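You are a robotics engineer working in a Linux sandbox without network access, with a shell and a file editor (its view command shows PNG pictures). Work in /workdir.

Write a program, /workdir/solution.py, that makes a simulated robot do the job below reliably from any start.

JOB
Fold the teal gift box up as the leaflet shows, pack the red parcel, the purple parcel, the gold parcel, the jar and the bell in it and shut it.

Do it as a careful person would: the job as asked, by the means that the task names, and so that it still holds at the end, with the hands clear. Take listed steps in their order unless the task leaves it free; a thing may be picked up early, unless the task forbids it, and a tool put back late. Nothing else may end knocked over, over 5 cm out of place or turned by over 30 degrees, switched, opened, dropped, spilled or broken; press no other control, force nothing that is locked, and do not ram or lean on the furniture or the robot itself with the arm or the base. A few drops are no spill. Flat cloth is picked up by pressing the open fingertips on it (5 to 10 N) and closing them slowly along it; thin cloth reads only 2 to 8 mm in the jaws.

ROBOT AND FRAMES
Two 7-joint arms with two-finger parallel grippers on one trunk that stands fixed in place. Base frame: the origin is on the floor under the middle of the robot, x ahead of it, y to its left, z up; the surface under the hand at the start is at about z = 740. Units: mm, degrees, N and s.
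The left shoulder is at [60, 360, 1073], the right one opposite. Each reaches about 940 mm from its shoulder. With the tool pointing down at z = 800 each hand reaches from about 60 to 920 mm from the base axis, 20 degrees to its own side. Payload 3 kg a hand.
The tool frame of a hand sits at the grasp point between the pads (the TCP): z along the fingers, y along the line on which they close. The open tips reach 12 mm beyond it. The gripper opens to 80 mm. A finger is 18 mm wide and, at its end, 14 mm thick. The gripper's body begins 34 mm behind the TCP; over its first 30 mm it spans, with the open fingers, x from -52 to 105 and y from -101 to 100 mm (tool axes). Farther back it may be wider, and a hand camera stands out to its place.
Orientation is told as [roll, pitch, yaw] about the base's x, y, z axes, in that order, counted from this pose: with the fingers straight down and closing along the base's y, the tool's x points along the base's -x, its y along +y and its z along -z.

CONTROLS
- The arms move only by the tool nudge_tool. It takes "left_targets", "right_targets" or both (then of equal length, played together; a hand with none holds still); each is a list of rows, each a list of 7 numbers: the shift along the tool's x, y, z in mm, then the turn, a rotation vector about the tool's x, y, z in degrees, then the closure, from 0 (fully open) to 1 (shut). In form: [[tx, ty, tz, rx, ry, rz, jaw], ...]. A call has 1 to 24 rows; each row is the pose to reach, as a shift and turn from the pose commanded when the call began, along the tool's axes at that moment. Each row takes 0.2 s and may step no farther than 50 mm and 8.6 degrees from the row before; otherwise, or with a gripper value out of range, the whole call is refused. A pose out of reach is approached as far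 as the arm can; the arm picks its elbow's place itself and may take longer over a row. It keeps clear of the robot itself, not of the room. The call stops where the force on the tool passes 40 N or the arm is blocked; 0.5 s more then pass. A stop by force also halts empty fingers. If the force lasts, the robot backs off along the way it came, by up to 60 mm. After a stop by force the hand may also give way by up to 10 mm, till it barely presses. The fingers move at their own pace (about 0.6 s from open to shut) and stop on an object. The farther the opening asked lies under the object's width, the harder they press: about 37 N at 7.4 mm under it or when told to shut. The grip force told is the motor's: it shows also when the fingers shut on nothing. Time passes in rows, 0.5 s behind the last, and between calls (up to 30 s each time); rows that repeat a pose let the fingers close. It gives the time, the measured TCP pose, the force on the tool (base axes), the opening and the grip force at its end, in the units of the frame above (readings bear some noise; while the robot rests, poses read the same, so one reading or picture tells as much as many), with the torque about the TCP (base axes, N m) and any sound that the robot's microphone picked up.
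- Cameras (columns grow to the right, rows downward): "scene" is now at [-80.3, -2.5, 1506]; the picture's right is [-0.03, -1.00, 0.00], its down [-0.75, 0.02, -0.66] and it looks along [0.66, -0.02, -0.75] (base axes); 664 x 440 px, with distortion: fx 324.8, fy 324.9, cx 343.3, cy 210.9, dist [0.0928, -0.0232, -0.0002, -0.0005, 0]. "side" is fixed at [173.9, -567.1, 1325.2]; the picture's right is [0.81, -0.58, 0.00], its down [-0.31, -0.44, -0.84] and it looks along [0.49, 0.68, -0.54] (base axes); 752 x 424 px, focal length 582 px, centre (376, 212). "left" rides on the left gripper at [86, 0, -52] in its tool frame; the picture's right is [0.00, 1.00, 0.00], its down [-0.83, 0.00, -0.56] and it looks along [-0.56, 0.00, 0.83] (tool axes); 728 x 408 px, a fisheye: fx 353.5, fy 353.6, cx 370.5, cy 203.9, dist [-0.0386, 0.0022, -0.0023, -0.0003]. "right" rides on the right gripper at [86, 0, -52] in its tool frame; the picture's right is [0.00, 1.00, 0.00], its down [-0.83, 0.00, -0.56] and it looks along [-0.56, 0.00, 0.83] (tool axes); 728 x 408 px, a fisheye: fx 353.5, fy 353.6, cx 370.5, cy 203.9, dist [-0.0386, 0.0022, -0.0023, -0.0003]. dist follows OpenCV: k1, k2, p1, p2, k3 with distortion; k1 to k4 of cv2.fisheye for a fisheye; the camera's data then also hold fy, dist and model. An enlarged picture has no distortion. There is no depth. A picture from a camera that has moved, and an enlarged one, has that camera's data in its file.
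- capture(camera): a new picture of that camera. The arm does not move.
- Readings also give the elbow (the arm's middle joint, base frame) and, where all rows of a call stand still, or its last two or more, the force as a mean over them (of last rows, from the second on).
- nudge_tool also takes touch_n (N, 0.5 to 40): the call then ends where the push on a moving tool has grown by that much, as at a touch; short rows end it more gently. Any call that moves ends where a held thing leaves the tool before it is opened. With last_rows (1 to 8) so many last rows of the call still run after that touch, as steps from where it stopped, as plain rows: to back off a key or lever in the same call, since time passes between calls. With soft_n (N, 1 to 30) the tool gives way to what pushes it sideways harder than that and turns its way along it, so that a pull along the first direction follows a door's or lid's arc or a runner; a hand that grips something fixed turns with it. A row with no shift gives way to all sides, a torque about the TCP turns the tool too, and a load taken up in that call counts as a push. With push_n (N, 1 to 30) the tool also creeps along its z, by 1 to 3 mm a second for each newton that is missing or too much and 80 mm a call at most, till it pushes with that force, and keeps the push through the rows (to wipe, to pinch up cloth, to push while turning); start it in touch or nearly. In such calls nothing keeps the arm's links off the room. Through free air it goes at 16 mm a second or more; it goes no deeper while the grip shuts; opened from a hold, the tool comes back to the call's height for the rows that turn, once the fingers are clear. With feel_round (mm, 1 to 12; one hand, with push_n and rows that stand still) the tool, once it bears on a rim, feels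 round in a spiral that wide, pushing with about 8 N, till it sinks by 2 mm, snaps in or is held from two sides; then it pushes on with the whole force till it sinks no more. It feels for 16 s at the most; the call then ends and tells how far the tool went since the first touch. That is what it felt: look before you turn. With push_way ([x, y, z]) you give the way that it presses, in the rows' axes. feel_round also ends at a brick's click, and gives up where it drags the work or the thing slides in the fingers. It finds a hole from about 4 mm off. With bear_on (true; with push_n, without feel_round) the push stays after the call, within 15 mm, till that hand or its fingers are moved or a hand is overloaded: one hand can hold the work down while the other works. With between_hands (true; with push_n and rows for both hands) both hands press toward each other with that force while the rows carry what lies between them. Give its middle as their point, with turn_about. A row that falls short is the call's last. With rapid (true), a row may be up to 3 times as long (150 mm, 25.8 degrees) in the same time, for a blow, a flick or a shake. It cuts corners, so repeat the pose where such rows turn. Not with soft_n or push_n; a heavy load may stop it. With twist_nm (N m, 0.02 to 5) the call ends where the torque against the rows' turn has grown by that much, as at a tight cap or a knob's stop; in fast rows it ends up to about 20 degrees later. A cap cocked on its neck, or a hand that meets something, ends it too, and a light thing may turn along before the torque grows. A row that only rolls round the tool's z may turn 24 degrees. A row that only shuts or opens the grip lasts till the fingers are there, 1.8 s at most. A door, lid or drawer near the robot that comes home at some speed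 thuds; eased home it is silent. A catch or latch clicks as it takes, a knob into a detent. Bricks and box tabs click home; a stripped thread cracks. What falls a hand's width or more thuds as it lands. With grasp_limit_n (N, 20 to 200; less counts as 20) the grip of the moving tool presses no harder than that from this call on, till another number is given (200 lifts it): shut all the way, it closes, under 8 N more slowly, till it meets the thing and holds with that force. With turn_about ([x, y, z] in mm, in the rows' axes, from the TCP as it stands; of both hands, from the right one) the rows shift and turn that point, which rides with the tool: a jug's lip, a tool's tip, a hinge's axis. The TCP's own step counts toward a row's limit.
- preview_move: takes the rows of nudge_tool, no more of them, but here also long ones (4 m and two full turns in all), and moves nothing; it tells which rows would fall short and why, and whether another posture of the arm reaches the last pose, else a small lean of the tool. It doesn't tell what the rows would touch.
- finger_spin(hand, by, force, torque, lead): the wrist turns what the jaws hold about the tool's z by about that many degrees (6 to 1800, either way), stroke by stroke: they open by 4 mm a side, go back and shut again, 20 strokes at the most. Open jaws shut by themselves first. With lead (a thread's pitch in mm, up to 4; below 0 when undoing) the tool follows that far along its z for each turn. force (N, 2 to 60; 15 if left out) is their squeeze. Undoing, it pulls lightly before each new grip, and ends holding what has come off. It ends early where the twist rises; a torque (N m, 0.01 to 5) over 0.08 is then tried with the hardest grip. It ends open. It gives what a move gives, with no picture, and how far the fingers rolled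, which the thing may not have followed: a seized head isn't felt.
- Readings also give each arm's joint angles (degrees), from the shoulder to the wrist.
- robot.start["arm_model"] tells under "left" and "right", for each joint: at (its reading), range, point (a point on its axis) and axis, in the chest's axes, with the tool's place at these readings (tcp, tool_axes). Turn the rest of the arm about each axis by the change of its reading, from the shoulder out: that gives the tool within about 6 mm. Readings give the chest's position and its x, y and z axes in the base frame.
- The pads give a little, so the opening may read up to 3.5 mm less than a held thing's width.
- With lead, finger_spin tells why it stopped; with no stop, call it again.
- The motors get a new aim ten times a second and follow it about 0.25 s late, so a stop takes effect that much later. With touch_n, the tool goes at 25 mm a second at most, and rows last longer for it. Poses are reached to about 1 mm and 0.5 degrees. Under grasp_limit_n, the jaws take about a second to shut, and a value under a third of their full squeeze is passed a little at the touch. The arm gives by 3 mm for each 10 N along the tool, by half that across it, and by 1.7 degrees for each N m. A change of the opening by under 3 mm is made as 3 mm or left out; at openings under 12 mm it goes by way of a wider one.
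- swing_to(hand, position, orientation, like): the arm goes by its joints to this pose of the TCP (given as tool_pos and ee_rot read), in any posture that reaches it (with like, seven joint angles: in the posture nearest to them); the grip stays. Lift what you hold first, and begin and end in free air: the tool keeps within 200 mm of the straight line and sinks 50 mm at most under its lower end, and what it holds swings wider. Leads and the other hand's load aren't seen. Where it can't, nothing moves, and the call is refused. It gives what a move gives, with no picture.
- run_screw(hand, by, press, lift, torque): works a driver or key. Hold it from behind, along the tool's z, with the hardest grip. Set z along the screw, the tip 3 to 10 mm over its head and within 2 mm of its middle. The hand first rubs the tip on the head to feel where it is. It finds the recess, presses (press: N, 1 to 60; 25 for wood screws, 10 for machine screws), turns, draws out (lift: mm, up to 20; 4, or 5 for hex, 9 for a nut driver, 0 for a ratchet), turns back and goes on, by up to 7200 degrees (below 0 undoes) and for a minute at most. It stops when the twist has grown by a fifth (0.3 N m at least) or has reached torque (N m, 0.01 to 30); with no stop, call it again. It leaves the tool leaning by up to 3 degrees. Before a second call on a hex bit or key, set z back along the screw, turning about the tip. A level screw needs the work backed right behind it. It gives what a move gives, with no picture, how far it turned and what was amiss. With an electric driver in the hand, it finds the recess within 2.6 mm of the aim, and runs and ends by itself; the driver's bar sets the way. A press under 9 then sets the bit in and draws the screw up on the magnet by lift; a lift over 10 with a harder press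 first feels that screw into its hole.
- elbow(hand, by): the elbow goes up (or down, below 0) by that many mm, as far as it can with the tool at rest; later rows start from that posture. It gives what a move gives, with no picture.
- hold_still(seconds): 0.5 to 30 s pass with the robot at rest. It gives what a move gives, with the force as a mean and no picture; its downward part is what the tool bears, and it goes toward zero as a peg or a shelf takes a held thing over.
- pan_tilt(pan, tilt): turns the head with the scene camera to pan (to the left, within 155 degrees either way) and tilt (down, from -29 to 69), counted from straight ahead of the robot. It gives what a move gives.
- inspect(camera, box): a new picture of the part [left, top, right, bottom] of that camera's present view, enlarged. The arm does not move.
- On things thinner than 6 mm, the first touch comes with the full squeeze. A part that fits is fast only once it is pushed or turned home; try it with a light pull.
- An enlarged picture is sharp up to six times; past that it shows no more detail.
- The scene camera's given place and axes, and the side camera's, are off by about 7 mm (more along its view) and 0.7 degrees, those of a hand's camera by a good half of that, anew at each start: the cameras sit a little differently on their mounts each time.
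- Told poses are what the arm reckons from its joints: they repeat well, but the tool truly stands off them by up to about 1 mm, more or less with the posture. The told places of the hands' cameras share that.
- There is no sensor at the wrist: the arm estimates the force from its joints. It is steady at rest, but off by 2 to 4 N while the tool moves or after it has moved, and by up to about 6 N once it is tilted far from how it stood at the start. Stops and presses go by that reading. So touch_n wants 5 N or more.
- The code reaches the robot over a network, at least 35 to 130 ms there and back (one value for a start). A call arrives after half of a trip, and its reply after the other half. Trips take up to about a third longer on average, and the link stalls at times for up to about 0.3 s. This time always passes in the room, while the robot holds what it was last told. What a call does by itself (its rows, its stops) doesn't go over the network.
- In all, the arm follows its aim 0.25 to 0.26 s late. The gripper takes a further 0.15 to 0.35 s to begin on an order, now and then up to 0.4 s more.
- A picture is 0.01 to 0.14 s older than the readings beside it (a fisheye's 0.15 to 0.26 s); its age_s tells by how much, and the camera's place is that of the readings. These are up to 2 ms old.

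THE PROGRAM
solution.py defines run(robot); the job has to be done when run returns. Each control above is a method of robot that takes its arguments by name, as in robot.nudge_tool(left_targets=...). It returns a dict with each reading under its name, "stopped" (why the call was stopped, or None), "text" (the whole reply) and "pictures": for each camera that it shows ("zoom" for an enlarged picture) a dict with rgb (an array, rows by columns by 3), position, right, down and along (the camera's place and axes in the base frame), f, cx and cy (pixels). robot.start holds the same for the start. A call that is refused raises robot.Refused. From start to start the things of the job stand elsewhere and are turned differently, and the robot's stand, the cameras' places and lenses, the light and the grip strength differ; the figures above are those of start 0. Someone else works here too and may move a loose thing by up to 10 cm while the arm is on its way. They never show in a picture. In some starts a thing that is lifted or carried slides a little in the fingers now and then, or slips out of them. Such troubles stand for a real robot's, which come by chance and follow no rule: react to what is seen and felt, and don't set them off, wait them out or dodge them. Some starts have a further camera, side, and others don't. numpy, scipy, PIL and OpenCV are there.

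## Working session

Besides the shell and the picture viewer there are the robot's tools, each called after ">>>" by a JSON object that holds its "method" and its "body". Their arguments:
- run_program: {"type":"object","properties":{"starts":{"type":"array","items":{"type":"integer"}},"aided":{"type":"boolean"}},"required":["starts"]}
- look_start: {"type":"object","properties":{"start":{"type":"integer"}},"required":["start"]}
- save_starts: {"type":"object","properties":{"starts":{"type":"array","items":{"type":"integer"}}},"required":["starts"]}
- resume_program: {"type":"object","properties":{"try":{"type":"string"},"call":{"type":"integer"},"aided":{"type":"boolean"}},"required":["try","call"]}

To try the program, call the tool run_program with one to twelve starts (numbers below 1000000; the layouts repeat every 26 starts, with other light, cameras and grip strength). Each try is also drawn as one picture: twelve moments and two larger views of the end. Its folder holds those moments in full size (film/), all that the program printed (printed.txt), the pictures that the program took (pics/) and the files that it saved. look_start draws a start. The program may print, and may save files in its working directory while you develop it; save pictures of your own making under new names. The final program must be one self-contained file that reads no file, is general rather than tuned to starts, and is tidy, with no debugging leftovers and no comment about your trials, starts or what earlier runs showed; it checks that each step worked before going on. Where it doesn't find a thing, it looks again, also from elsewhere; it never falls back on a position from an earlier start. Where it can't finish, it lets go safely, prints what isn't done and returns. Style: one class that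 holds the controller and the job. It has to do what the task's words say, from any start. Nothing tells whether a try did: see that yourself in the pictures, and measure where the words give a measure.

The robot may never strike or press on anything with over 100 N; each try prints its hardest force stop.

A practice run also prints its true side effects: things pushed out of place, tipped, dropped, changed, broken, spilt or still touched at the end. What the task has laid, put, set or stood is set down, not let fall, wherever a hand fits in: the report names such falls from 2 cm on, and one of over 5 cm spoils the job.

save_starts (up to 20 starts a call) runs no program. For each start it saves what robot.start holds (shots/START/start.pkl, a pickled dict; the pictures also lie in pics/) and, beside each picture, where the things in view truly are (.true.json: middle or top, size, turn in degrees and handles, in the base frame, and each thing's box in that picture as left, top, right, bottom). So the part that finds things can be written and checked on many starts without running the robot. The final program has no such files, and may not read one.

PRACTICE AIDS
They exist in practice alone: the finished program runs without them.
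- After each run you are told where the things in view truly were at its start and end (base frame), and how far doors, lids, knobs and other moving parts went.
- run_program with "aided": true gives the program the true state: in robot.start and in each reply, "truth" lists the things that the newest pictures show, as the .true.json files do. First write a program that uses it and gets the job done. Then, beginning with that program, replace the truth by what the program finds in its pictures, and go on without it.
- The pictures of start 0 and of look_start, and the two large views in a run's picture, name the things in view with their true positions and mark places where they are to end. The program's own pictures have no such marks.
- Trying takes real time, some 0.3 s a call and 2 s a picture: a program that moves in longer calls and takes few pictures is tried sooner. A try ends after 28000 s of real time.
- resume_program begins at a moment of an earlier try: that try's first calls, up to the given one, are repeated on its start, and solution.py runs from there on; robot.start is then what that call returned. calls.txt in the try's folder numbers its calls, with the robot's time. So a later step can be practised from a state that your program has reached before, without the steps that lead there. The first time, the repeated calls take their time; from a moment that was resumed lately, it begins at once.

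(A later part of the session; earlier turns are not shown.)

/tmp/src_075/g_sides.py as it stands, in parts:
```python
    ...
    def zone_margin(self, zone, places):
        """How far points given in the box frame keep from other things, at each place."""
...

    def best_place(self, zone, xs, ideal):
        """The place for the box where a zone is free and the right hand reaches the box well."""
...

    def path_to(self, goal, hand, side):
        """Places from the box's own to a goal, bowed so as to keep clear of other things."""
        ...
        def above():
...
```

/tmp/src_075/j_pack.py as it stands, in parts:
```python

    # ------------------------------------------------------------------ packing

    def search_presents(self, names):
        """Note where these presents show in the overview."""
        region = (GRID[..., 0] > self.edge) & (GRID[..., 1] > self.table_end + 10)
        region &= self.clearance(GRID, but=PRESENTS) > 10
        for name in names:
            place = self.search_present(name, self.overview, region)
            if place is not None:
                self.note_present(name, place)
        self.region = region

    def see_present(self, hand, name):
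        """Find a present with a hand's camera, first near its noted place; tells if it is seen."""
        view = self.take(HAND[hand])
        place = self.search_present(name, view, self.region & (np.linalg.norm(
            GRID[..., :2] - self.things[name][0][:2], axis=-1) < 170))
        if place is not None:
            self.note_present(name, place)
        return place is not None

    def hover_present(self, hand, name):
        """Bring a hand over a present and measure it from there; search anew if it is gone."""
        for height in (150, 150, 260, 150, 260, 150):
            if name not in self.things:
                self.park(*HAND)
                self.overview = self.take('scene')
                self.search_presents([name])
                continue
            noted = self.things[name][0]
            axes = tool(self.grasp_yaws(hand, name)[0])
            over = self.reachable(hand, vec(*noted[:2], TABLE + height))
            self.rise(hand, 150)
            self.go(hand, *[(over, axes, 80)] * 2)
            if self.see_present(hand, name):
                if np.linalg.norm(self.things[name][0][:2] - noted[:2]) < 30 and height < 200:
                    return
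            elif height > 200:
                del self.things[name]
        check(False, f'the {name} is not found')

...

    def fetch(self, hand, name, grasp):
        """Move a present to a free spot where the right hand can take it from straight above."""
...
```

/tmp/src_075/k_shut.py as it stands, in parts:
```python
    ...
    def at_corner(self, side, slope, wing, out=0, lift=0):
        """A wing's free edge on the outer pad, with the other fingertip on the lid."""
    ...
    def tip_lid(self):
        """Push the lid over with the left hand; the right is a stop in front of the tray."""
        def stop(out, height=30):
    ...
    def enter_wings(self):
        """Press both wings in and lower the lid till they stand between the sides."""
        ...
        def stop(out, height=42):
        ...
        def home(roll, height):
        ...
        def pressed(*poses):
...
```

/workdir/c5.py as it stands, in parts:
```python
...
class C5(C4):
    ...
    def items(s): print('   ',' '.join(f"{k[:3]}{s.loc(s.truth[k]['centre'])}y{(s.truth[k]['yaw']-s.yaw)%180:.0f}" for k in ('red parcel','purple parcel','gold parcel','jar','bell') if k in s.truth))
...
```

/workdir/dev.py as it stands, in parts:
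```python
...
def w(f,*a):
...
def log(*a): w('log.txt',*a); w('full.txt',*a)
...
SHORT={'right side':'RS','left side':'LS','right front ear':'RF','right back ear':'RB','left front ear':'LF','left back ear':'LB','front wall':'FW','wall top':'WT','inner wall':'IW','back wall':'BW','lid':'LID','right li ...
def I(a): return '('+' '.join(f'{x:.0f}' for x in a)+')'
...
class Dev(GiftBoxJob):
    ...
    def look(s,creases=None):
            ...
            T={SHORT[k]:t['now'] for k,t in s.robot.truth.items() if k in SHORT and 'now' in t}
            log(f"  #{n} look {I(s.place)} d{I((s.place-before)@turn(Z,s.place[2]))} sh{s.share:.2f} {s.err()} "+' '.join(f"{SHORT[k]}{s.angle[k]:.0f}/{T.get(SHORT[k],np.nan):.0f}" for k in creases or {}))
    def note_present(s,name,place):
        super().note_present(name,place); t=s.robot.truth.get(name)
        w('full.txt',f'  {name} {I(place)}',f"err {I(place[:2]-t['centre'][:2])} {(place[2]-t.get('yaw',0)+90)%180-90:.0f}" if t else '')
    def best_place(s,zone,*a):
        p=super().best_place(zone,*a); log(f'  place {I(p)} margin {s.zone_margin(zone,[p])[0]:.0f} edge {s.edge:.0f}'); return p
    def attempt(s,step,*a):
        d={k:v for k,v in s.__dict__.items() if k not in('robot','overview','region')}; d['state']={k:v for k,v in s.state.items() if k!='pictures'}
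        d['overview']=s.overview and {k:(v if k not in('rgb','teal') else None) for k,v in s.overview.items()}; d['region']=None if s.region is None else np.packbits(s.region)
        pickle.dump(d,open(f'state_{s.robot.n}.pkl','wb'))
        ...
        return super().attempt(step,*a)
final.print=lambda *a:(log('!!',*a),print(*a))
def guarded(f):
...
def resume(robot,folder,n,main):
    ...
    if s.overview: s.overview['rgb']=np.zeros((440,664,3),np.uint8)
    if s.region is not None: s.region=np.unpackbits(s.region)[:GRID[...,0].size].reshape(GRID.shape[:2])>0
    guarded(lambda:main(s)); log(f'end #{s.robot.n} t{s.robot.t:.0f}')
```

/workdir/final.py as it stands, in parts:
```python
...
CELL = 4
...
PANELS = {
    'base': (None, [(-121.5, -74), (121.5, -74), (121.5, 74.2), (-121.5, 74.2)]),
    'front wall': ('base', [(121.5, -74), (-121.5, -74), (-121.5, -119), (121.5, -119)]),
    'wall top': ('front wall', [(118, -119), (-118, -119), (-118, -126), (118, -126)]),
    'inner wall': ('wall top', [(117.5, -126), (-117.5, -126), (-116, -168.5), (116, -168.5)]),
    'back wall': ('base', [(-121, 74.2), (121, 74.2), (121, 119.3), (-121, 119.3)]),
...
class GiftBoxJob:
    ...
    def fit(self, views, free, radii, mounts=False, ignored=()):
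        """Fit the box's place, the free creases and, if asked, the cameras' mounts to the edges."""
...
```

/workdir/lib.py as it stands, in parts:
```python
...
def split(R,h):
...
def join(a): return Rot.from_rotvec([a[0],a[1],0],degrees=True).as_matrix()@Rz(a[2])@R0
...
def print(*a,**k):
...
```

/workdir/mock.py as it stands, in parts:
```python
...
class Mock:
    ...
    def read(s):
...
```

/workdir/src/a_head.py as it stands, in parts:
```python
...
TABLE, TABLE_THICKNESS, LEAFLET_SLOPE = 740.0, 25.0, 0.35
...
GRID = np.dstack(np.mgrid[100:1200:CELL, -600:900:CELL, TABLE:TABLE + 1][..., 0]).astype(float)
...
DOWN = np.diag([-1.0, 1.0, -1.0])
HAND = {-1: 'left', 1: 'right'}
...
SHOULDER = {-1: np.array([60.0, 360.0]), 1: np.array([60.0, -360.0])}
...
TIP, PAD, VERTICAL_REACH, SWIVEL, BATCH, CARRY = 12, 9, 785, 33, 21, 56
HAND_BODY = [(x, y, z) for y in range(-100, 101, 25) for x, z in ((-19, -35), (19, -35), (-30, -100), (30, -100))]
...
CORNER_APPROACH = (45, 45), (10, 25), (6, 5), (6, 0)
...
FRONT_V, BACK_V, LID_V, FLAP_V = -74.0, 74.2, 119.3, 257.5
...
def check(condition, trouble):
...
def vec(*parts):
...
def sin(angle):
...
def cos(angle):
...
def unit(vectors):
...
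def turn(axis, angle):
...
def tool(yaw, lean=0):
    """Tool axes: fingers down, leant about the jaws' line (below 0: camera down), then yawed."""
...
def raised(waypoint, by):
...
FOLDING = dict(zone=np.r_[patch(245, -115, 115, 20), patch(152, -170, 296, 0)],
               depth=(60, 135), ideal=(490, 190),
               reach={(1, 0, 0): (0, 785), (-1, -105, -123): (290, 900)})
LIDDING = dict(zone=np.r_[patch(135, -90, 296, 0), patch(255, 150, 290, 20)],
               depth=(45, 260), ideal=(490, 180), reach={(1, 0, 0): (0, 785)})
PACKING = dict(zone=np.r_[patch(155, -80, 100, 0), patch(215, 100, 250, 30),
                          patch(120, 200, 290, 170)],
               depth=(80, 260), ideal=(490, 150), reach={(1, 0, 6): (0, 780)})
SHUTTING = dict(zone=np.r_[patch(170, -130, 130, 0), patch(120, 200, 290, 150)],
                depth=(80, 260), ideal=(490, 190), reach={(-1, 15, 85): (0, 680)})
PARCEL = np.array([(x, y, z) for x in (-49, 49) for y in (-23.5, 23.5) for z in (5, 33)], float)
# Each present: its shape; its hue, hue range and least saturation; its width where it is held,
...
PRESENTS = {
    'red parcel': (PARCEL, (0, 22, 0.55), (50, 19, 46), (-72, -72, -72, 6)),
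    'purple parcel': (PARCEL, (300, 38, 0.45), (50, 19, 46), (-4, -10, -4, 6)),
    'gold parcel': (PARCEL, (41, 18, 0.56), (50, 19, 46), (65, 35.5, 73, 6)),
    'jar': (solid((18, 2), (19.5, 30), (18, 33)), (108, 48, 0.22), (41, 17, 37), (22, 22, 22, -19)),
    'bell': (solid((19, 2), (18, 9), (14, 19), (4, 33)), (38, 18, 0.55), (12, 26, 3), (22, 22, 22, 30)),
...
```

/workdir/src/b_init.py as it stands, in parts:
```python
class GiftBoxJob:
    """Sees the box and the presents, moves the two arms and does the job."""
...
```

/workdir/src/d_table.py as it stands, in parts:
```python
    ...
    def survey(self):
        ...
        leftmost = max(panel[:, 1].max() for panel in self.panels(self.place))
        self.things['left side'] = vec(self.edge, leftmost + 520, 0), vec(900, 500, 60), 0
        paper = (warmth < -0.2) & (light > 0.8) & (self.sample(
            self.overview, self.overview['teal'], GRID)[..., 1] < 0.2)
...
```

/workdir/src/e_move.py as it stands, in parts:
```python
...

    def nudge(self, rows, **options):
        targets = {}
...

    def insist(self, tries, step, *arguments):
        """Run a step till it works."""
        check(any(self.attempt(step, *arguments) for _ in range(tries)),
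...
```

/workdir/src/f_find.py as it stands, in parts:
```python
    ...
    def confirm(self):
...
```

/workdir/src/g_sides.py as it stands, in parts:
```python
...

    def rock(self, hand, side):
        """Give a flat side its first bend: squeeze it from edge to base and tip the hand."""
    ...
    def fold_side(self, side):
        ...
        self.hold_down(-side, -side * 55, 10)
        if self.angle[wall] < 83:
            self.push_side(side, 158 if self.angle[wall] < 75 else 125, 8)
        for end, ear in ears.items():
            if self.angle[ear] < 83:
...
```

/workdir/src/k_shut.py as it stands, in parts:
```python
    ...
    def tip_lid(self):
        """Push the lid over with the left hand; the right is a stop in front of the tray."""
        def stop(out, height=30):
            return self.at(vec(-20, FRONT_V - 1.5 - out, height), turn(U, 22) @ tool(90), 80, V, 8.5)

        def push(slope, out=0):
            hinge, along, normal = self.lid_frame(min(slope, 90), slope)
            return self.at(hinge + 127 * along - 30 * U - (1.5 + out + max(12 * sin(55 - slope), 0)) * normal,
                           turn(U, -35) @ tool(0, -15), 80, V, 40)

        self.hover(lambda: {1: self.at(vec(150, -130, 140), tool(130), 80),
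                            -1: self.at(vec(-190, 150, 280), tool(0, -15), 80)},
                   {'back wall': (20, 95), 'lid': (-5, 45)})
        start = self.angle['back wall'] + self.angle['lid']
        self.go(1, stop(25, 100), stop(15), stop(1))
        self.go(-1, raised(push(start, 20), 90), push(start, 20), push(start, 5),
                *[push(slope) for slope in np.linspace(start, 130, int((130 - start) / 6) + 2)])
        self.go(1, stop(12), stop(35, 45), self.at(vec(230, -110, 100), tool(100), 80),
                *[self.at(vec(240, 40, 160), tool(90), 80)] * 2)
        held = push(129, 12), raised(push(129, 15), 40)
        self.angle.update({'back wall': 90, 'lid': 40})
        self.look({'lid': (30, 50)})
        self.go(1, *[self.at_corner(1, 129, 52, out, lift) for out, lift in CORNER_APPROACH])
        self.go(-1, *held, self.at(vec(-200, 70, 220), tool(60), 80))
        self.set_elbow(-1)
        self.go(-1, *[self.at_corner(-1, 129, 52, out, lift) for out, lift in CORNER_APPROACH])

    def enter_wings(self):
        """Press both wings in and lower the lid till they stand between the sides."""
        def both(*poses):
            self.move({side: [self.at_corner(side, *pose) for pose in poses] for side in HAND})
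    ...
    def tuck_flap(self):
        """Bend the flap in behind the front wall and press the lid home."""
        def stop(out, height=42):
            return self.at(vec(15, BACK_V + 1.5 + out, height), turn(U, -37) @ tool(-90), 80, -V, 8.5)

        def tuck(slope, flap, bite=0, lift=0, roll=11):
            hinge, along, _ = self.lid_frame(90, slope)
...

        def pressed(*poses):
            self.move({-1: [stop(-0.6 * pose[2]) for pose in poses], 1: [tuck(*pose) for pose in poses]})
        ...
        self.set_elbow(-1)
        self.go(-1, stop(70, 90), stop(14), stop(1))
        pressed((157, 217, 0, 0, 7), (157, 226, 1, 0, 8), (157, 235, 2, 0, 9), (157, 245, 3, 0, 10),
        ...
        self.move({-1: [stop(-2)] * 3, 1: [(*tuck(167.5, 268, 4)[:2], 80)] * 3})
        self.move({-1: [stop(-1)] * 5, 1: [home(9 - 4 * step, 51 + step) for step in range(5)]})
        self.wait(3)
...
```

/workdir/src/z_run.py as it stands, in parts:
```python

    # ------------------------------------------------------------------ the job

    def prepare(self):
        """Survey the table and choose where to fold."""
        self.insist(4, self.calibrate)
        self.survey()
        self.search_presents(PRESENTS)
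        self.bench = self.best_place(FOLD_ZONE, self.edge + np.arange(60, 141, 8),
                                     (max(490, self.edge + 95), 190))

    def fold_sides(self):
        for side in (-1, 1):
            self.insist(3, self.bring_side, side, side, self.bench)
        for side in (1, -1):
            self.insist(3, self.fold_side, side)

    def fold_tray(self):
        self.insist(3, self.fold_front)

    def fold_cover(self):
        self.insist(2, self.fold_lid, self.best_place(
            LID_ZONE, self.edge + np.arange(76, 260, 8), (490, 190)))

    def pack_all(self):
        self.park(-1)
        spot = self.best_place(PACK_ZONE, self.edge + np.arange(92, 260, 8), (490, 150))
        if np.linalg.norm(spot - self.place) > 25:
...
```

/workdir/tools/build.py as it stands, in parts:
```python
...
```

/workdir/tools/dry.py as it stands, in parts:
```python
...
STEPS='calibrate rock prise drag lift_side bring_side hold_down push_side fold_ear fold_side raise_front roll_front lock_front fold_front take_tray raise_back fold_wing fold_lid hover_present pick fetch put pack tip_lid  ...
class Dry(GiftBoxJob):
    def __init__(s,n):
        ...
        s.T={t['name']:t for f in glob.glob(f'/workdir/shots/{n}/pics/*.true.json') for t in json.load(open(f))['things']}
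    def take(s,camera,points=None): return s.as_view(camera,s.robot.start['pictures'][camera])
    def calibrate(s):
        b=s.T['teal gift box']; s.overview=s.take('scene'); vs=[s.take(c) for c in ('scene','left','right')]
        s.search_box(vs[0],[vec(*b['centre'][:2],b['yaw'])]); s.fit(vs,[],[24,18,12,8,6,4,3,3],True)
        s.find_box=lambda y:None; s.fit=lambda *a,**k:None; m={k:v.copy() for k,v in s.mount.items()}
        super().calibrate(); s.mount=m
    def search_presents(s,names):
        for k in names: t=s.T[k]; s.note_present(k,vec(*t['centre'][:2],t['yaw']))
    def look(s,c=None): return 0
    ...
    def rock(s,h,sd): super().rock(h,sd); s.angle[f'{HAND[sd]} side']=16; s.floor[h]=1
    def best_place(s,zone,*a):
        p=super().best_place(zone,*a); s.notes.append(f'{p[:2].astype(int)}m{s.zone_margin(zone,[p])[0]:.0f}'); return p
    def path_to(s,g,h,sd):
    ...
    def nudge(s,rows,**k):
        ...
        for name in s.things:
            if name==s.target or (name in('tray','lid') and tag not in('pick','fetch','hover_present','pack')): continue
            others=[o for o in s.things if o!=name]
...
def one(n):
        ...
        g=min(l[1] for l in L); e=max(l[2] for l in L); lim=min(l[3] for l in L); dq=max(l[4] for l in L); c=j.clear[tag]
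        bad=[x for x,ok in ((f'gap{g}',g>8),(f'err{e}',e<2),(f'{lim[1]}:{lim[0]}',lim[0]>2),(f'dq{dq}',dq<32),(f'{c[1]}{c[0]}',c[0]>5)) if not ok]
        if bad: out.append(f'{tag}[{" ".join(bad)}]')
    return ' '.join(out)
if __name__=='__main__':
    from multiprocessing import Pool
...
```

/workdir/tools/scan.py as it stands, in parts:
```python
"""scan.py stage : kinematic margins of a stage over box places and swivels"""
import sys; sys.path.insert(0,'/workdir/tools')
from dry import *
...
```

```bash
cd /workdir; python - <<'E'
def sub(f,a,b,n=1):
    s=open(f).read(); assert s.count(a)>=1,(f,a); open(f,'w').write(s.replace(a,b,n))
def block(f,a,b,new):
    s=open(f).read(); i=s.index(a); j=s.index(b,i) if b else len(s); open(f,'w').write(s[:i]+new+s[j:]); return s[i:j]
sub('src/g_sides.py','''        if self.angle[wall] < 83:
            self.push_side(side, 158 if self.angle[wall] < 75 else 125, 8)
''','''        if self.angle[wall] < 80 and all(self.angle[ear] < 45 for ear in ears.values()):
            self.push_side(side, 158, 8)
''')
sub('src/a_head.py','PARCEL = ','''# The open box as blocks that a hand keeps clear of: their middles (u, v) and half sizes.
BOX = {'left wall': ((-121.5, 0), (3, 76, 47)), 'right wall': ((121.5, 0), (3, 76, 47)),
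       'front wall': ((0, -71), (123, 5, 47)), 'back wall': ((0, 85), (123, 15, 47)),
       'lid': ((0, 165), (142, 65, 165))}
PARCEL = ''')
open('src/j_pack.py','w').write('''
    # ------------------------------------------------------------------ packing

    def region(self, centre=(0, 0), radius=np.inf):
        """The part of the table where a present may be, within a radius of a point."""
        return ((GRID[..., 0] > self.edge) & (GRID[..., 1] > self.table_end + 10)
                & (self.clearance(GRID, [*BOX, *PRESENTS]) > 10)
                & (np.linalg.norm(GRID[..., :2] - centre, axis=-1) < radius))

    def search_presents(self):
        """Note where the presents that are still to be packed show in a new overview."""
        self.overview = self.take('scene')
        for name in PRESENTS:
            if name not in self.packed:
                self.see_present(name, self.overview, self.region())

    def see_present(self, name, view, region):
        """Look for a present in a part of the table; tells how far it is from its noted place."""
        place = self.search_present(name, view, region)
        if place is None:
            return np.inf
        noted = self.things.get(name, [place])[0]
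        self.note_present(name, place)
        swing = abs((place[2] - noted[2] + 90) % 180 - 90) * ('parcel' in name)
        return np.hypot(np.linalg.norm(place[:2] - noted[:2]), swing)

    def note_box(self):
        """Note the open box and what it holds among the things that stand on the table."""
        def spot(u, v, yaw=0):
            return vec(*self.at(vec(u, v, 0), DOWN, 0)[0][:2], self.place[2] + yaw)

        for name, (middle, half) in BOX.items():
            self.things[name] = spot(*middle), vec(*half), 0
        for name, middle in self.packed.items():
            self.note_present(name, spot(*middle, 90))

    def seek(self, name):
        """Make sure that a present has a noted place; if need be, scan the table with a hand."""
        for y in (-100, 100, 300):
            if name not in self.things:
                hand = 1 if y < 200 else -1
                self.go(hand, *[(self.reachable(hand, vec(self.edge + 200, y, TABLE + 300)),
                                 tool(0, 15), 80)] * 2)
                self.see_present(name, self.take(HAND[hand]), self.region())
                self.park(hand)
        check(name in self.things, f'the {name} is not found')

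    def hover_present(self, hand, name):
        """Bring a hand over a present and measure it from there."""
        self.rise(hand, 150)
        for height in (150, 150, 260, 150):
            noted = self.things[name][0][:2]
            over = self.reachable(hand, vec(*noted, TABLE + height))
            self.go(hand, *[(over, tool(self.grasp_yaws(hand, name)[0]), 80)] * 2)
            off = self.see_present(name, self.take(HAND[hand]), self.region(noted, height + 20))
            if off < 30 and height < 200:
                return
        del self.things[name]
        check(False, f'the {name} is not where it was seen')

    def grasp_yaws(self, hand, name):
        """The yaws at which a hand can take a present, the handiest first."""
        place = self.things[name][0]
        way = place[:2] - SHOULDER[hand]
        handy = np.degrees(np.arctan2(way[1], way[0])) + 10 * hand
        if 'parcel' in name:
            return [handy + (place[2] - handy + 90) % 180 - 90]
        return [handy + hand * offset for offset in (30, 50, 10, 70, -10, 90, -30, -50, -70)]

    @staticmethod
    def hand_points(position, axes, opening):
        fingers = [(x, side * (opening / 2 + out), z) for x in (-9, 0, 9) for side in (-1, 1)
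                   for out, z in ((0, TIP), (7, TIP), (14.5, TIP), (16, -6), (26, -23))]
        return np.r_[fingers, HAND_BODY] @ axes.T + position

    def plan_grasp(self, hand, name):
        """The grasp that keeps best clear of other things, and its shift from the present's middle.

        At the end of its reach the hand leans outward and takes a parcel by its nearer end.
        """
        place = self.things[name][0]
        width, height, _ = PRESENTS[name][2]

        def grasp(yaw, shift, slack):
            point = vec(*place[:2], TABLE + height) + shift * vec(cos(yaw), sin(yaw), 0)
            way = np.r_[point[:2] - SHOULDER[hand], 0]
            lean = max(np.linalg.norm(way) - VERTICAL_REACH, 0) / 2.9
            axes = turn(unit(np.cross(way, Z)), min(lean, 26)) @ tool(yaw)
            waypoint = point - TIP * axes[:, 2], axes, width + slack
            room = self.clearance(self.hand_points(*waypoint), [name]).min()
            return min(room, 8) + slack / 5 - abs(shift) / 6 - lean / 2, waypoint, shift

        shifts = (0, -15, 15, -32) if 'parcel' in name else (0,)
        return max((grasp(yaw, shift, slack) for yaw in self.grasp_yaws(hand, name)
                    for shift in shifts for slack in (22, 16, 10)), key=lambda plan: plan[0])[1:]

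    def check_hold(self, hand, name):
        check(abs(self.opening(hand) - PRESENTS[name][2][0] + 1) < 4 and self.squeeze(hand) > 2.5,
              f'the {name} is not in the grip')

    def pick(self, hand, name, grasp):
        """Close gently on a present and lift it over the height of the box's walls."""
        width, height, gentle = PRESENTS[name][2]
        noted = self.things[name][0]
        self.go(hand, raised(grasp, 70), *[raised(grasp, 52 - height)] * 2)
        check(self.see_present(name, self.take(HAND[hand]), self.region(noted[:2], 60)) < 9,
              f'the {name} has been moved')
        self.note_present(name, noted)
        check(self.lower(hand, grasp) < 6, f'a finger has met something beside the {name}')
        held = *grasp[:2], gentle
        self.go(hand, *[(*grasp[:2], width + 6)] * 2)
        self.go(hand, held, held, held)
        self.check_hold(hand, name)
        self.go(hand, raised(held, 6), raised(held, 25), raised(held, CARRY), holding=True)
        self.check_hold(hand, name)

    def set_aside(self, hand, name, shift):
        """Set a held present on a free spot where the right hand can take it from straight above."""
        position, axes, gentle = self.aim[hand]
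        width, height, _ = PRESENTS[name][2]
        spots = GRID[::2, ::2].reshape(-1, 3)
        right, own = (np.linalg.norm(spots[:, :2] - SHOULDER[side], axis=1) for side in (1, hand))
        spots = spots[(right > 370) & (np.maximum(right, own) < 750) & (spots[:, 0] > self.edge + 70)
                      & (spots[:, 1] > self.table_end + 70) & (spots[:, 1] < self.place[1] - 190)]
        check(len(spots), f'there is no room for the {name}')
        room = np.minimum(self.clearance(spots, [name]), 95)
        spot = spots[(10 * room - np.linalg.norm(spots - position, axis=1)).argmax()]
        yaw = self.tilt_and_yaw(hand, axes)[2]
        held = (spot + height * Z + shift * vec(cos(yaw), sin(yaw), 0) - TIP * axes[:, 2], axes, gentle)
        self.go(hand, raised(held, CARRY), raised(held, 18), step=25, holding=True)
        self.lower(hand, held)
        loose = *self.aim[hand][:2], width + 16
        self.go(hand, loose, loose, loose, raised(loose, 90))
        self.note_present(name, vec(*spot[:2], yaw))

    def put(self, name, shift):
        """Set the held present down in the box; a parcel first pushes its neighbours along.

        Tells whether the box was in its place and the present found room.
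        """
        _, _, (width, height, gentle), (down, push, u, v) = PRESENTS[name]
        axes = tool(90 if 'parcel' in name else 180)

        def pose(u, up, opening=gentle, v=v + shift):
            return self.at(vec(u, v, height + 3 + up), axes, opening)

        while self.stretch(1, down, v, self.place) > VERTICAL_REACH + 5 and down < 0:
            down = push = u = down + 4
        if name == 'purple parcel':
            down = max(down, self.packed['red parcel'][0] + 68)
        self.go(1, pose(230, CARRY - 3, v=-10), pose(max(down, 40), CARRY - 3, v=-10), holding=True)
        if self.look() > 25:
            return False
        self.go(1, pose(down, CARRY - 3, v=-10), pose(down, CARRY - 9), holding=True)
        if self.look() > 9:
            return False
        over = self.lower(1, pose(down, 3))
        if over > 13:
            self.go(1, pose(down, CARRY - 3), holding=True)
            return False
        height += over + 3 * (over > 1)
        self.go(1, pose(down, 3), pose(push, 3), step=6, holding=True)
        self.go(1, pose(u, 3), pose(u, 0), pose(u, -0.5), step=12, holding=True)
        self.check_hold(1, name)
        free = u - 1.5 * np.sign(u) * (abs(u) > 50)
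        self.go(1, *[pose(free, up, width + 5) for up in (0, 0, 0, 20, 70)])
        for other, (other_u, other_v) in self.packed.items():
            if 'parcel' in name and other_u < down:
                self.packed[other] = min(other_u, push - 50 * (1 + ('red' in other and 'gold' in name))), other_v
        self.packed[name] = u, v
        return True

    def pack(self, name):
        """Take one present from wherever it lies to its place in the box."""
        self.seek(name)
        for _ in range(3):
            reach = np.linalg.norm(self.things[name][0][:2] - SHOULDER[1])
            beside = self.things[name][0][1] > self.place[1]
            hand = 1 if 310 < reach < (VERTICAL_REACH if beside else 950) else -1
            if hand < 0:
                self.park(1)
            self.hover_present(hand, name)
            grasp, shift = self.plan_grasp(hand, name)
            self.pick(hand, name, grasp)
            if hand > 0 and grasp[1][2, 2] < -cos(2):
                break
            self.set_aside(hand, name, shift)
            if hand < 0:
                self.park(-1)
        else:
            check(False, f'the {name} stays out of reach')
        position, axes, gentle = self.aim[1]
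        u, v, _ = (position - vec(*self.place[:2], 0)) @ turn(Z, self.place[2])
        if u < 255 and v > 80:
            self.go(1, (self.at(vec(255, v, 0), DOWN, 0)[0] * (1, 1, 0) + position * Z, axes, gentle), holding=True)
        if not self.put(name, shift):
            self.note_box()
            self.set_aside(1, name, shift)
            check(False, f'the {name} has found no room in the box')
        self.note_box()
        inside = self.see_present(name, self.take('right'), self.region(self.things[name][0][:2], 40))
        self.go(1, self.at(vec(230, -10, 130), tool(120), 60))
        if inside > 25:
            del self.packed[name]
            check(False, f'the {name} is not seen in its place')

    def pack_presents(self):
        self.settle(PACKING)
        self.note_box()
        for name in PRESENTS:
            if name not in self.packed:
                self.pack(name)
''')
k='src/k_shut.py'
block(k,'        def stop(out, height=30):','    def enter_wings','''        def stop(out, height=30):
            return self.at(vec(-50, FRONT_V - 1.5 - out, height), turn(U, 22) @ tool(90), 80, V, 8.5)

        def push(slope, out=0):
            hinge, along, normal = self.lid_frame(min(slope, 90), slope)
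            point = hinge + np.interp(slope, (40, 75, 100), (146, 134, 127)) * along - 1.5 * normal
            return self.at(point + vec(-75, out, 0), turn(U, (70 - slope) / 3.5) @ tool(90), 0, -V, 9)

        start = min(self.angle['back wall'] + self.angle['lid'], 120)
        gap = 12 + self.angle['lid'] / 2
        self.go(1, stop(25, 100), stop(15))
        self.go(-1, raised(push(start, gap), 75), push(start, gap))
        self.confirm()
        self.move({1: [stop(1)], -1: [push(start, 4)]}, step=8)
        self.angle.update({'back wall': 70, 'lid': 30})
        self.go(-1, *map(push, np.linspace(start, 130, int((130 - start) / 6) + 2)))
        self.go(1, stop(12), stop(35, 45), self.at(vec(230, -110, 100), tool(100), 80),
                *[self.at(vec(240, 40, 160), tool(90), 80)] * 2)
        away = raised(push(129, 10), 10), raised(push(129, 15), 50)
        self.angle.update({'back wall': 90, 'lid': 40})
        self.look({'lid': (25, 55)})
        check(self.angle['lid'] > 32, 'the lid has not come over')
        self.go(1, *[self.at_corner(1, 129, 52, out, lift) for out, lift in CORNER_APPROACH])
        self.go(-1, *away, self.at(vec(-200, 70, 220), tool(60), 80))
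        self.set_elbow(-1)
        self.go(-1, *[self.at_corner(-1, 129, 52, out, lift) for out, lift in CORNER_APPROACH])

''')
sub(k,'''        def stop(out, height=42):
            return self.at(vec(15, BACK_V + 1.5 + out, height), turn(U, -37) @ tool(-90), 80, -V, 8.5)
''','''        def stop(out, height=42):
            lean = np.interp(self.stretch(-1, 15, 85, self.place), (630, 680), (-37, -28))
            return self.at(vec(15, BACK_V + 1.5 + out, height), turn(U, lean) @ tool(-90), 80, -V, 8.5)
''')
sub(k,"self.go(-1, stop(70, 90), stop(14), stop(1))","self.go(-1, aside(stop(15, 70)), stop(12, 50), stop(1))")
sub(k,"        def pressed(*poses):","        def aside(waypoint):\n            return (waypoint[0] - 110 * turn(Z, self.place[2]) @ U, *waypoint[1:])\n\n        def pressed(*poses):")
block(k,"        self.move({-1: [stop(-1)] * 5",None,'''        self.go(-1, stop(8), aside(stop(12, 80)), self.at(vec(-220, 60, 150), tool(-10), 80))
        self.go(1, *[home(9 - 4 * step, 51 + step) for step in range(5)])
        self.wait(3)
        self.go(1, home(-7, 60), home(-5, 70), home(0, 110), self.at(vec(170, -110, 130), tool(140), 80))
        self.angle.update({'back wall': 88, 'lid': 92, 'flap': 88})

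    def lid_is_shut(self):
        """Measure the lid, starting from each of the ways in which it may stand."""
        self.hover({1: self.at(vec(150, -130, 140), tool(130), 80),
                    -1: self.at(vec(-190, 100, 280), tool(60), 80)})
        place, views, fits = self.place, self.views(), []
        for wall, lid, flap, wing in ((40, 0, 60, 52), (70, 45, 60, 52), (88, 80, 88, 88)):
            self.place = place
            self.angle = {**self.angle, 'back wall': wall, 'lid': lid, 'flap': flap,
                          'left wing': wing, 'right wing': wing}
            self.match_box(views, {'back wall': (wall - 20, min(wall + 20, 94)), 'lid': (lid - 20, lid + 20)})
            fits.append((sum(self.support.values()), self.place, self.angle))
        _, self.place, self.angle = max(fits, key=lambda fit: fit[0])
        return self.angle['back wall'] + self.angle['lid'] > 174

    def shut(self):
        if self.angle['lid'] < 10:
            self.settle(SHUTTING)
        if not self.lid_is_shut():
            self.tip_lid()
            self.enter_wings()
            self.tuck_flap()
            check(self.lid_is_shut(), 'the lid stands open')
''')
open('src/z_run.py','w').write('''
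    # ------------------------------------------------------------------ the job

    def prepare(self):
        self.calibrate()
        self.survey()

    def run(self):
        steps = [('find the blank', 4, self.prepare),
                 ('raise the left side', 3, self.lift_side, -1),
                 ('raise the right side', 3, self.lift_side, 1),
                 ('fold the right side and its ears', 4, self.fold_side, 1),
                 ('fold the left side and its ears', 4, self.fold_side, -1),
                 ('fold and lock the front wall', 4, self.fold_front),
                 ('fold the back wall, flap and wings', 4, self.fold_lid),
                 ('pack the presents', 12, self.pack_presents),
                 ('shut the box', 4, self.shut)]
        while steps and any(self.attempt(*steps[0][2:]) for _ in range(steps[0][1])):
            steps.pop(0)
        self.attempt(self.park, *HAND)
        print('Not done: ' + '; '.join(step[0] for step in steps) if steps else 'Done.')


def run(robot):
    GiftBoxJob(robot).run()
''')
block('src/e_move.py','\n    def insist',None,'')
# dev wrapper
sub('dev.py',"final.print=lambda *a:(log('!!',*a),print(*a))","final.print=lambda *a:log('!!',*a)")
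sub('dev.py',"p=super().best_place(zone,*a);","p=super().best_place(zone,**a);")
sub('dev.py',"def best_place(s,zone,*a):","def best_place(s,zone,**a):")
sub('dev.py',"log(f'  place {I(p)} margin","log(f'  {\"stay\" if p is s.place else \"place\"} {I(p)} margin")
sub('dev.py',"; d['region']=None if s.region is None else np.packbits(s.region)","")
sub('dev.py',"    if s.region is not None: s.region=np.unpackbits(s.region)[:GRID[...,0].size].reshape(GRID.shape[:2])>0\n","")
sub('dev.py',"'overview','region')","'overview')")
sub('dev.py',"    def note_present(s,name,place):\n        super().note_present(name,place); t=s.robot.truth.get(name)\n        w('full.txt',f'  {name} {I(place)}',f\"err {I(place[:2]-t['centre'][:2])} {(place[2]-t.get('yaw',0)+90)%180-90:.0f}\" if t else '')",
"""    def take(s,camera,points=None):
        v=super().take(camera,points); pickle.dump({k:x for k,x in v.items() if k not in('rgb','teal')},open(f'view_{s.robot.n}.pkl','wb')); w('views.txt',s.robot.n); return v
    def see_present(s,name,view,region):
        off=super().see_present(name,view,region); t=s.robot.truth.get(name); place=s.things[name][0] if off<1e9 else None
        w('full.txt',f'  #{s.robot.n} see {name} {view["camera"]} off{off:.0f}',f"{I(place)} err {I(place[:2]-t['centre'][:2])} {(place[2]-t.get('yaw',0)+90)%180-90:.0f}" if t and place is not None else ''); return off
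    def lid_is_shut(s):
        r=super().lid_is_shut(); T={SHORT[k]:t['now'] for k,t in s.robot.truth.items() if k in SHORT and 'now' in t}
        log(f"  #{s.robot.n} shut? {r} BW{s.angle['back wall']:.0f}/{T.get('BW',np.nan):.0f} LID{s.angle['lid']:.0f}/{T.get('LID',np.nan):.0f} FL/{T.get('FL',np.nan):.0f}"); return r""")
sub('dev.py',"log(f\"  #{n} look {I(s.place)}","log(f\"  #{n} {'conf' if sys._getframe(1).f_code.co_name=='confirm' else 'look'} {I(s.place)}")
# dry tool
d='tools/dry.py'
block(d,"STEPS=","class Dry","STEPS='calibrate rock prise drag hover_side slide hold_down push_side fold_ear fold_side raise_front roll_front lock_front fold_front take_tray raise_back fold_wing fold_lid hover_present pick set_aside put pack tip_lid enter_wings tuck_flap lid_is_shut settle run'.split()\n")
sub(d,"s.find_box=lambda y:None;","s.find_blank=lambda:None;")
block(d,"    def search_presents","    def rock","""    def see_present(s,name,view,region):
        if name not in s.things: t=s.T[name]; s.note_present(name,vec(*t['centre'][:2],t['yaw']))
        if view['camera']!='scene': s.target=name
        return 0
    def look(s,c=None): return 0
    def lock_front(s): s.clicks=2; super().lock_front()
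    def match_box(s,*a): s.support={0:-abs(s.angle['lid']-s.lid)}; s.angle['lid']=s.lid
    lid=0
    def tuck_flap(s): super().tuck_flap(); s.lid=92
""")
block(d,"    def best_place","    def path_to","""    def best_place(s,zone,**a):
        p=super().best_place(zone,**a)
        if p is not s.place and s.angle['left side']>36: s.notes.append(f'{"FLPS"[[id(x["zone"]) for x in (FOLDING,LIDDING,PACKING,SHUTTING)].index(id(zone))]}{p[:2].astype(int)}m{s.zone_margin(zone,[p])[0]:.0f}')
        return p
""")
block(d,"    def fetch","    def nudge","    def set_aside(s,h,n,g): s.notes.append(f'aside {n[:4]}'); super().set_aside(h,n,g)\n")
sub(d,"(name in('tray','lid') and tag not in('pick','fetch','hover_present','pack'))","(name in [*BOX,*s.packed] and tag not in('pick','set_aside','hover_present'))")
E
python tools/build.py; export OMP_NUM_THREADS=1 OPENBLAS_NUM_THREADS=1; time python tools/dry.py 0 4 3 2 20 7 1 13 2>&1 | cut -c1-700
```

```text
0 t630 sw35 edge 409 F[474 192]m4 path m-7 F[474 192]m4 L[489 168]m-1 P[489 184]m19 prise[red2] push_side[gap-1 dq32] fold_ear[dq39 left-1] fold_wing[left-19]
4 t648 sw36 edge 409 F[469 320]m18 path m21 F[469 320]m18 L[514 240]m11 P[489 304]m14 push_side[gap-1] fold_ear[dq32]
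3 t599 sw32 edge 315 F[449 248]m18 path m17 F[449 248]m18 push_side[gap-1 dq43] fold_ear[lj4:2 dq63] fold_wing[left-5]
2 t590 sw29 edge 360 F[489 208]m17 path m4 F[489 208]m17 prise[red2] push_side[gap-1] fold_wing[left-17]
20 t679 sw40 edge 562 F[622 232]m18 path m18 F[622 232]m18 L[607 176]m48 P[642 152]m24 aside gold S[642 248]m119 rock[err3 rj4:0] push_side[gap-1] fold_ear[err10 rj4:0] fold_wing[err7 lj4:0] tuck_flap[gap-34]
7 t634 sw35 edge 517 F[577 200]m18 path m25 F[577 200]m18 P[597 152]m39 aside gold prise[jar5] push_side[gap-1]
1 t656 sw33 edge 463 F[522 312]m16 path m14 F[522 312]m16 L[567 288]m12 P[542 208]m-3 aside gold rock[rj4:0] prise[red2] push_side[gap-1] fold_ear[purple5] raise_back[lj4:0] fold_wing[err14 lj4:0 purple-4] pick[err5 rj4:0 lid2] set_aside[bell-13]
13 t631 sw35 edge 208 F[332   8]m-18 path m-23 L[317 208]m15 aside gold hover_side[dq40] rock[red-23] fold_side[red-4] hold_down[red-22] push_side[gap-1 dq33] fold_ear[err19 lj4:0 dq54 bell-9] fold_front[err24 rj2:0 dq42] raise_front[rj4:0 red2] roll_front[red-15] lock_front[red-18] take_tray[rj4:1 red-8] slide[red-8] fold_wing[lj5:0 dq41 left0] pick[leaflet5] tip_lid[gap3] enter_wings[lj4:0] tuck_flap[lj4:1]
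real	0m49.329s
user	1m34.838s
sys	0m0.896s
```

```bash
cd /workdir; python - <<'E'
import json,glob,numpy as np,sys
sys.path.insert(0,'/workdir')
from final import *
for n in range(26):
    T={t['name']:t for f in glob.glob(f'/workdir/shots/{n}/pics/*.true.json') for t in json.load(open(f))['things']}; b=T['teal gift box']
    pts=np.array([(u,v,0) for _,r in PANELS.values() for u,v in r])@turn(Z,b['yaw']).T; left=(pts[:,1]+b['centre'][1]).max()
    o=[]
    for k,t in T.items():
        if 'centre' in t and 'size' in t and t['centre'][1]>b['centre'][1]+150 and 'teal gift' not in k:
            s=t['size']; y=t.get('yaw',0); o.append((round(t['centre'][1]-abs(s[0]*sin(y))/2-abs(s[1]*cos(y))/2-left),k[:14],round(t['centre'][0]),round(s[2])))
    print(n,round(left),sorted(o)[:2],end=' | ' if n%2==0 else '\n')
E
```

```text
0 423 [] | 1 606 []
2 469 [] | 3 518 []
4 616 [] | 5 527 []
6 468 [] | 7 513 []
8 475 [] | 9 498 []
10 532 [] | 11 456 []
12 632 [] | 13 489 []
14 463 [] | 15 522 []
16 517 [] | 17 415 []
18 478 [] | 19 566 []
20 518 [] | 21 474 []
22 446 [] | 23 524 []
24 478 [] | 25 545 []
```

```bash
cd /workdir; python - <<'E'
import cv2,numpy as np
ims=[]
for n in (0,1,2,6,8,11,14,17,20,22,23,24):
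    i=cv2.imread(f'shots/{n}/pics/000_scene.png')[20:290,0:440]; cv2.putText(i,str(n),(200,260),0,.7,(0,0,255),2); ims.append(cv2.resize(i,(352,216)))
cv2.imwrite('view/m.png',np.vstack([np.hstack(ims[i:i+4]) for i in range(0,12,4)]))
E
```

```text
(no output)
```

View /workdir/view/m.png

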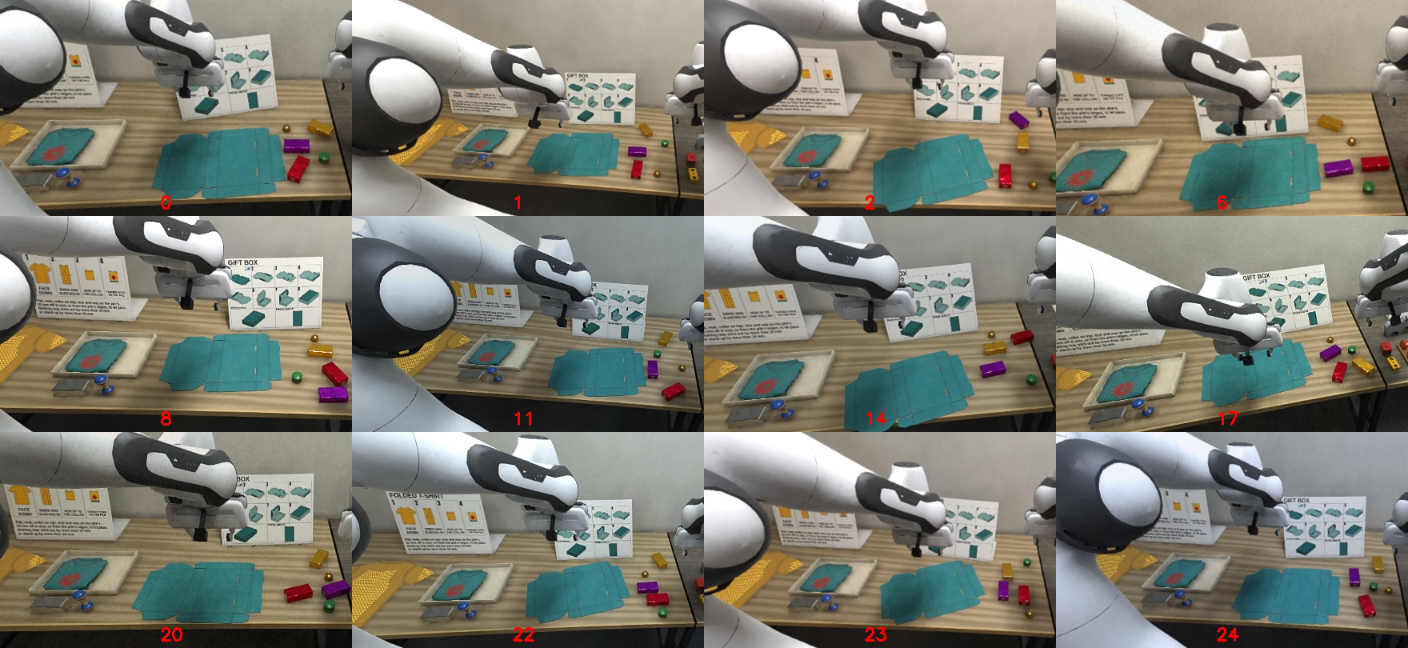

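```bash
cd /workdir; python - <<'E'
def sub(f,a,b,n=1):
    s=open(f).read(); assert s.count(a)>=1,(f,a); open(f,'w').write(s.replace(a,b,n))
sub('src/d_table.py','''        self.things['left side'] = vec(self.edge, leftmost + 520, 0), vec(900, 500, 60), 0
''','''        taken = ((warmth < -0.15) | (light < 0.5))[abs(xs - self.edge - 170) < 150].sum(0) * CELL > 16
        free = ys[taken & (ys > leftmost + 25)].min(initial=leftmost + 160) - 10
        self.things['left side'] = vec(self.edge, free + 500, 0), vec(900, 500, 60), 0
''')
E
python tools/build.py; export OMP_NUM_THREADS=1; python - <<'E'
import sys; sys.path.insert(0,'/workdir/tools')
from dry import *
ims=[]
for n in range(26):
    j=Dry(n); j.prepare(); free=j.things['left side'][0][1]-500; left=max(p[:,1].max() for p in j.panels(j.place))
    print(n,round(free-left),end='; ')
    G=GRID[int((j.edge-130)/4):int((j.edge+280)/4), int((left+600-80)/4):int((left+600+240)/4)]
    G=np.dstack(np.mgrid[j.edge+380:j.edge-30:-2,left+260:left-60:-2,740:741][...,0]).astype(float)
    im=j.sample(j.overview,j.overview['rgb'],G)[:205,:160,::-1].copy(); c=int((left+260-free)/2); im[:,c]=(0,0,255); cv2.putText(im,str(n),(120,20),0,.6,(0,0,255),2); ims.append(im)
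ims+= [ims[0]*0]
cv2.imwrite('/workdir/view/m.png',np.vstack([np.hstack(ims[i:i+9]) for i in range(0,27,9)]))
E
```

```text
0 150; 1 106; 2 80; 3 92; 4 93; 5 84; 6 147; 7 41; 8 76; 9 100; 10 23; 11 150; 12 77; 13 15; 14 96; 15 132; 16 138; 17 87; 18 72; 19 42; 20 85; 21 119; 22 110; 23 84; 24 128; 25 113; 
```

View /workdir/view/m.png

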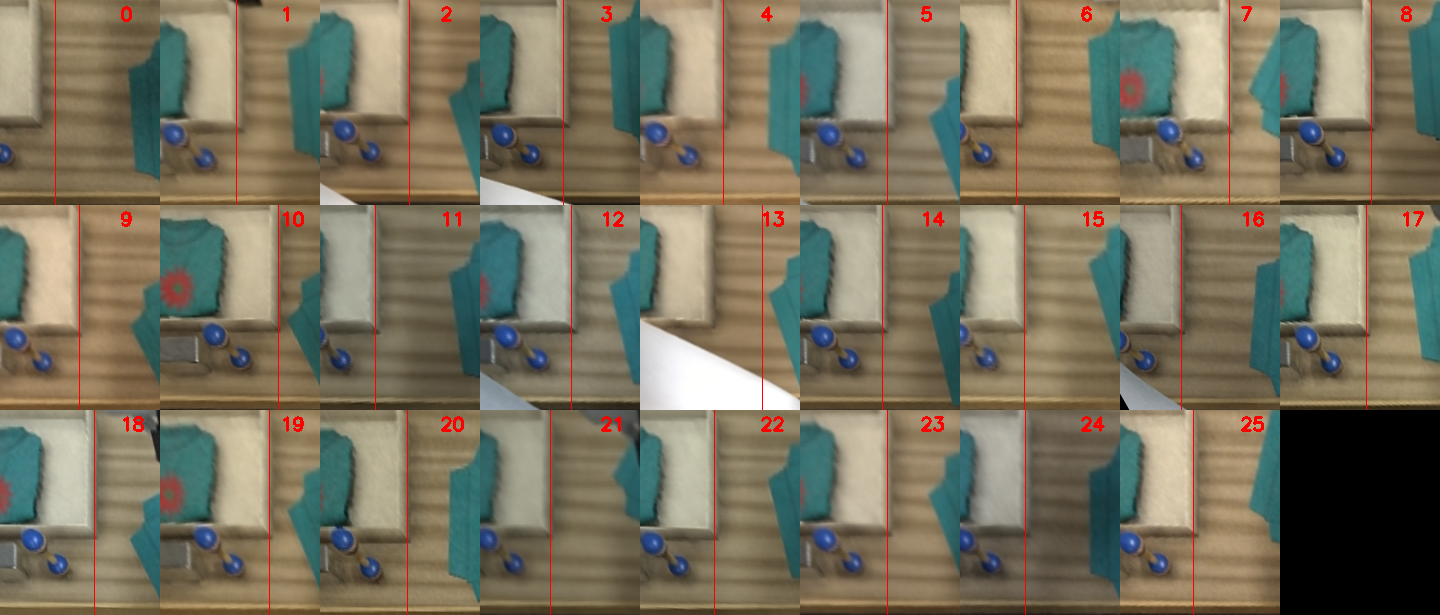

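```bash
cd /workdir; sed -i 's/min(initial=leftmost + 160) - 10/min(initial=leftmost + 165) - 15/' src/d_table.py; python tools/build.py; cat > tools/scan.py <<'E'
"""scan.py stage xs ys : kinematic margins of a stage over box places"""
import sys; sys.path.insert(0,'/workdir/tools')
from dry import *
class S(Dry):
    def __init__(s,place):
        super().__init__(0); s.place=vec(*place,-90)[:3]; s.edge=place[0]-90; s.things={'x':(vec(0,0,0),vec(1,1,1),0)}
    def settle(s,stage): s.park(-1,1)
    def views(s): return []
    def nudge(s,rows,**k):
        f=sys._getframe(1)
        while f.f_code.co_name not in STEPS: f=f.f_back
        s.robot.tag=f.f_code.co_name+(str(f.f_locals.get('side','')) if 'side' in f.f_locals else ''); GiftBoxJob.nudge(s,rows,**k)
def summary(j):
    by=collections.defaultdict(list); out=[]
    for l in j.robot.log: by[l[0]].append(l)
    for t,L in by.items():
        g=min(l[1] for l in L); e=max(l[2] for l in L); lim=min(l[3] for l in L); dq=max(l[4] for l in L)
        b=','.join(x for x,ok in ((f'g{g}',g>-2),(f'E{e}',e<2),(f'{lim[1]}',lim[0]>1),(f'd{dq}',dq<36)) if not ok)
        if b: out.append(re.sub('fold_|_front|_side','',t)+':'+b)
    return ' '.join(out) or 'ok'
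def fold(p):
    j=S(p); j.angle['left side']=59; j.lift_side(1); j.fold_side(1); j.fold_side(-1); j.fold_front(); return summary(j)
def lid(p):
    j=S(p); j.fold_lid(); return summary(j)
def shut(p):
    j=S(p); j.angle.update({'back wall':40}); j.shut(); return summary(j)
if __name__=='__main__':
    from multiprocessing import Pool
    f=globals()[sys.argv[1]]; xs=eval(sys.argv[2]); ys=eval(sys.argv[3])
    with Pool(2) as p:
        for x in xs: print(x,' | '.join(f'{y}: {r}' for y,r in zip(ys,p.map(f,[(x,y) for y in ys]))),flush=True)
E
export OMP_NUM_THREADS=1 OPENBLAS_NUM_THREADS=1; python tools/scan.py fold "(420,450,480,530,580,622)" "(140,200,260,320)"; python tools/scan.py lid "(420,450,510,550,580,605)" "(120,180,240,300)"; python tools/scan.py shut "(400,450,550,600,642)" "(130,190,250,310)"
```

```text
420 140: push-1:d47 ear-1:lj4,d44 | 200: push-1:d52 ear-1:lj4,d45 | 260: push-1:d50 ear-1:lj4,d82 | 320: push-1:d44 ear-1:lj4,d55
450 140: push-1:d48 ear-1:d58 | 200: push-1:d43 ear-1:d70 | 260: push-1:d43 ear-1:d63 | 320: push-1:d46 ear-1:d45
480 140: ok | 200: ok | 260: ok | 320: ok
530 140: ok | 200: ok | 260: ok | 320: rock1:E12,rj4
580 140: ok | 200: ok | 260: ok | 320: rock1:E36,rj4 ear1:E23,rj4
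622 140: ok | 200: ok | 260: rock1:E21,rj4 ear1:E21,rj4 | 320: hold_down:E20,rj4 push1:E10,rj4 ear1:E51,rj4 side-1:E16,rj4 lock:E12,rj4
420 120: ok | 180: wing-1:d41 | 240: lid:E137,lj6 | 300: ok
450 120: ok | 180: ok | 240: ok | 300: ok
510 120: ok | 180: ok | 240: ok | 300: raise_back:E3,lj4
550 120: ok | 180: ok | 240: ok | 300: raise_back:E3,lj4 wing-1:E6,lj4
580 120: ok | 180: ok | 240: wing-1:E6,lj4 | 300: raise_back:E3,lj4 wing1:E14,rj4 wing-1:E27,lj4
605 120: ok | 180: wing1:rj4 wing-1:E6,lj4 | 240: raise_back:E3,lj4 wing1:E14,rj4 wing-1:E24,lj4 | 300: raise_back:E14,lj4 wing1:E33,rj4 wing-1:E45,lj4
400 130: ok | 190: ok | 250: ok | 310: ok
450 130: ok | 190: ok | 250: ok | 310: ok
550 130: ok | 190: ok | 250: ok | 310: ok
600 130: ok | 190: ok | 250: tuck_flap:g-4 | 310: tip_lid:E13,rj4 tuck_flap:g-9,E12,rj4
642 130: tip_lid:E3,lj4 tuck_flap:g-28,E17,lj4 | 190: tuck_flap:g-29,E5,lj4 | 250: tuck_flap:g-34 | 310: tip_lid:E31,rj4 enter_wings:E12,rj4 tuck_flap:g-43,E35,rj4
```

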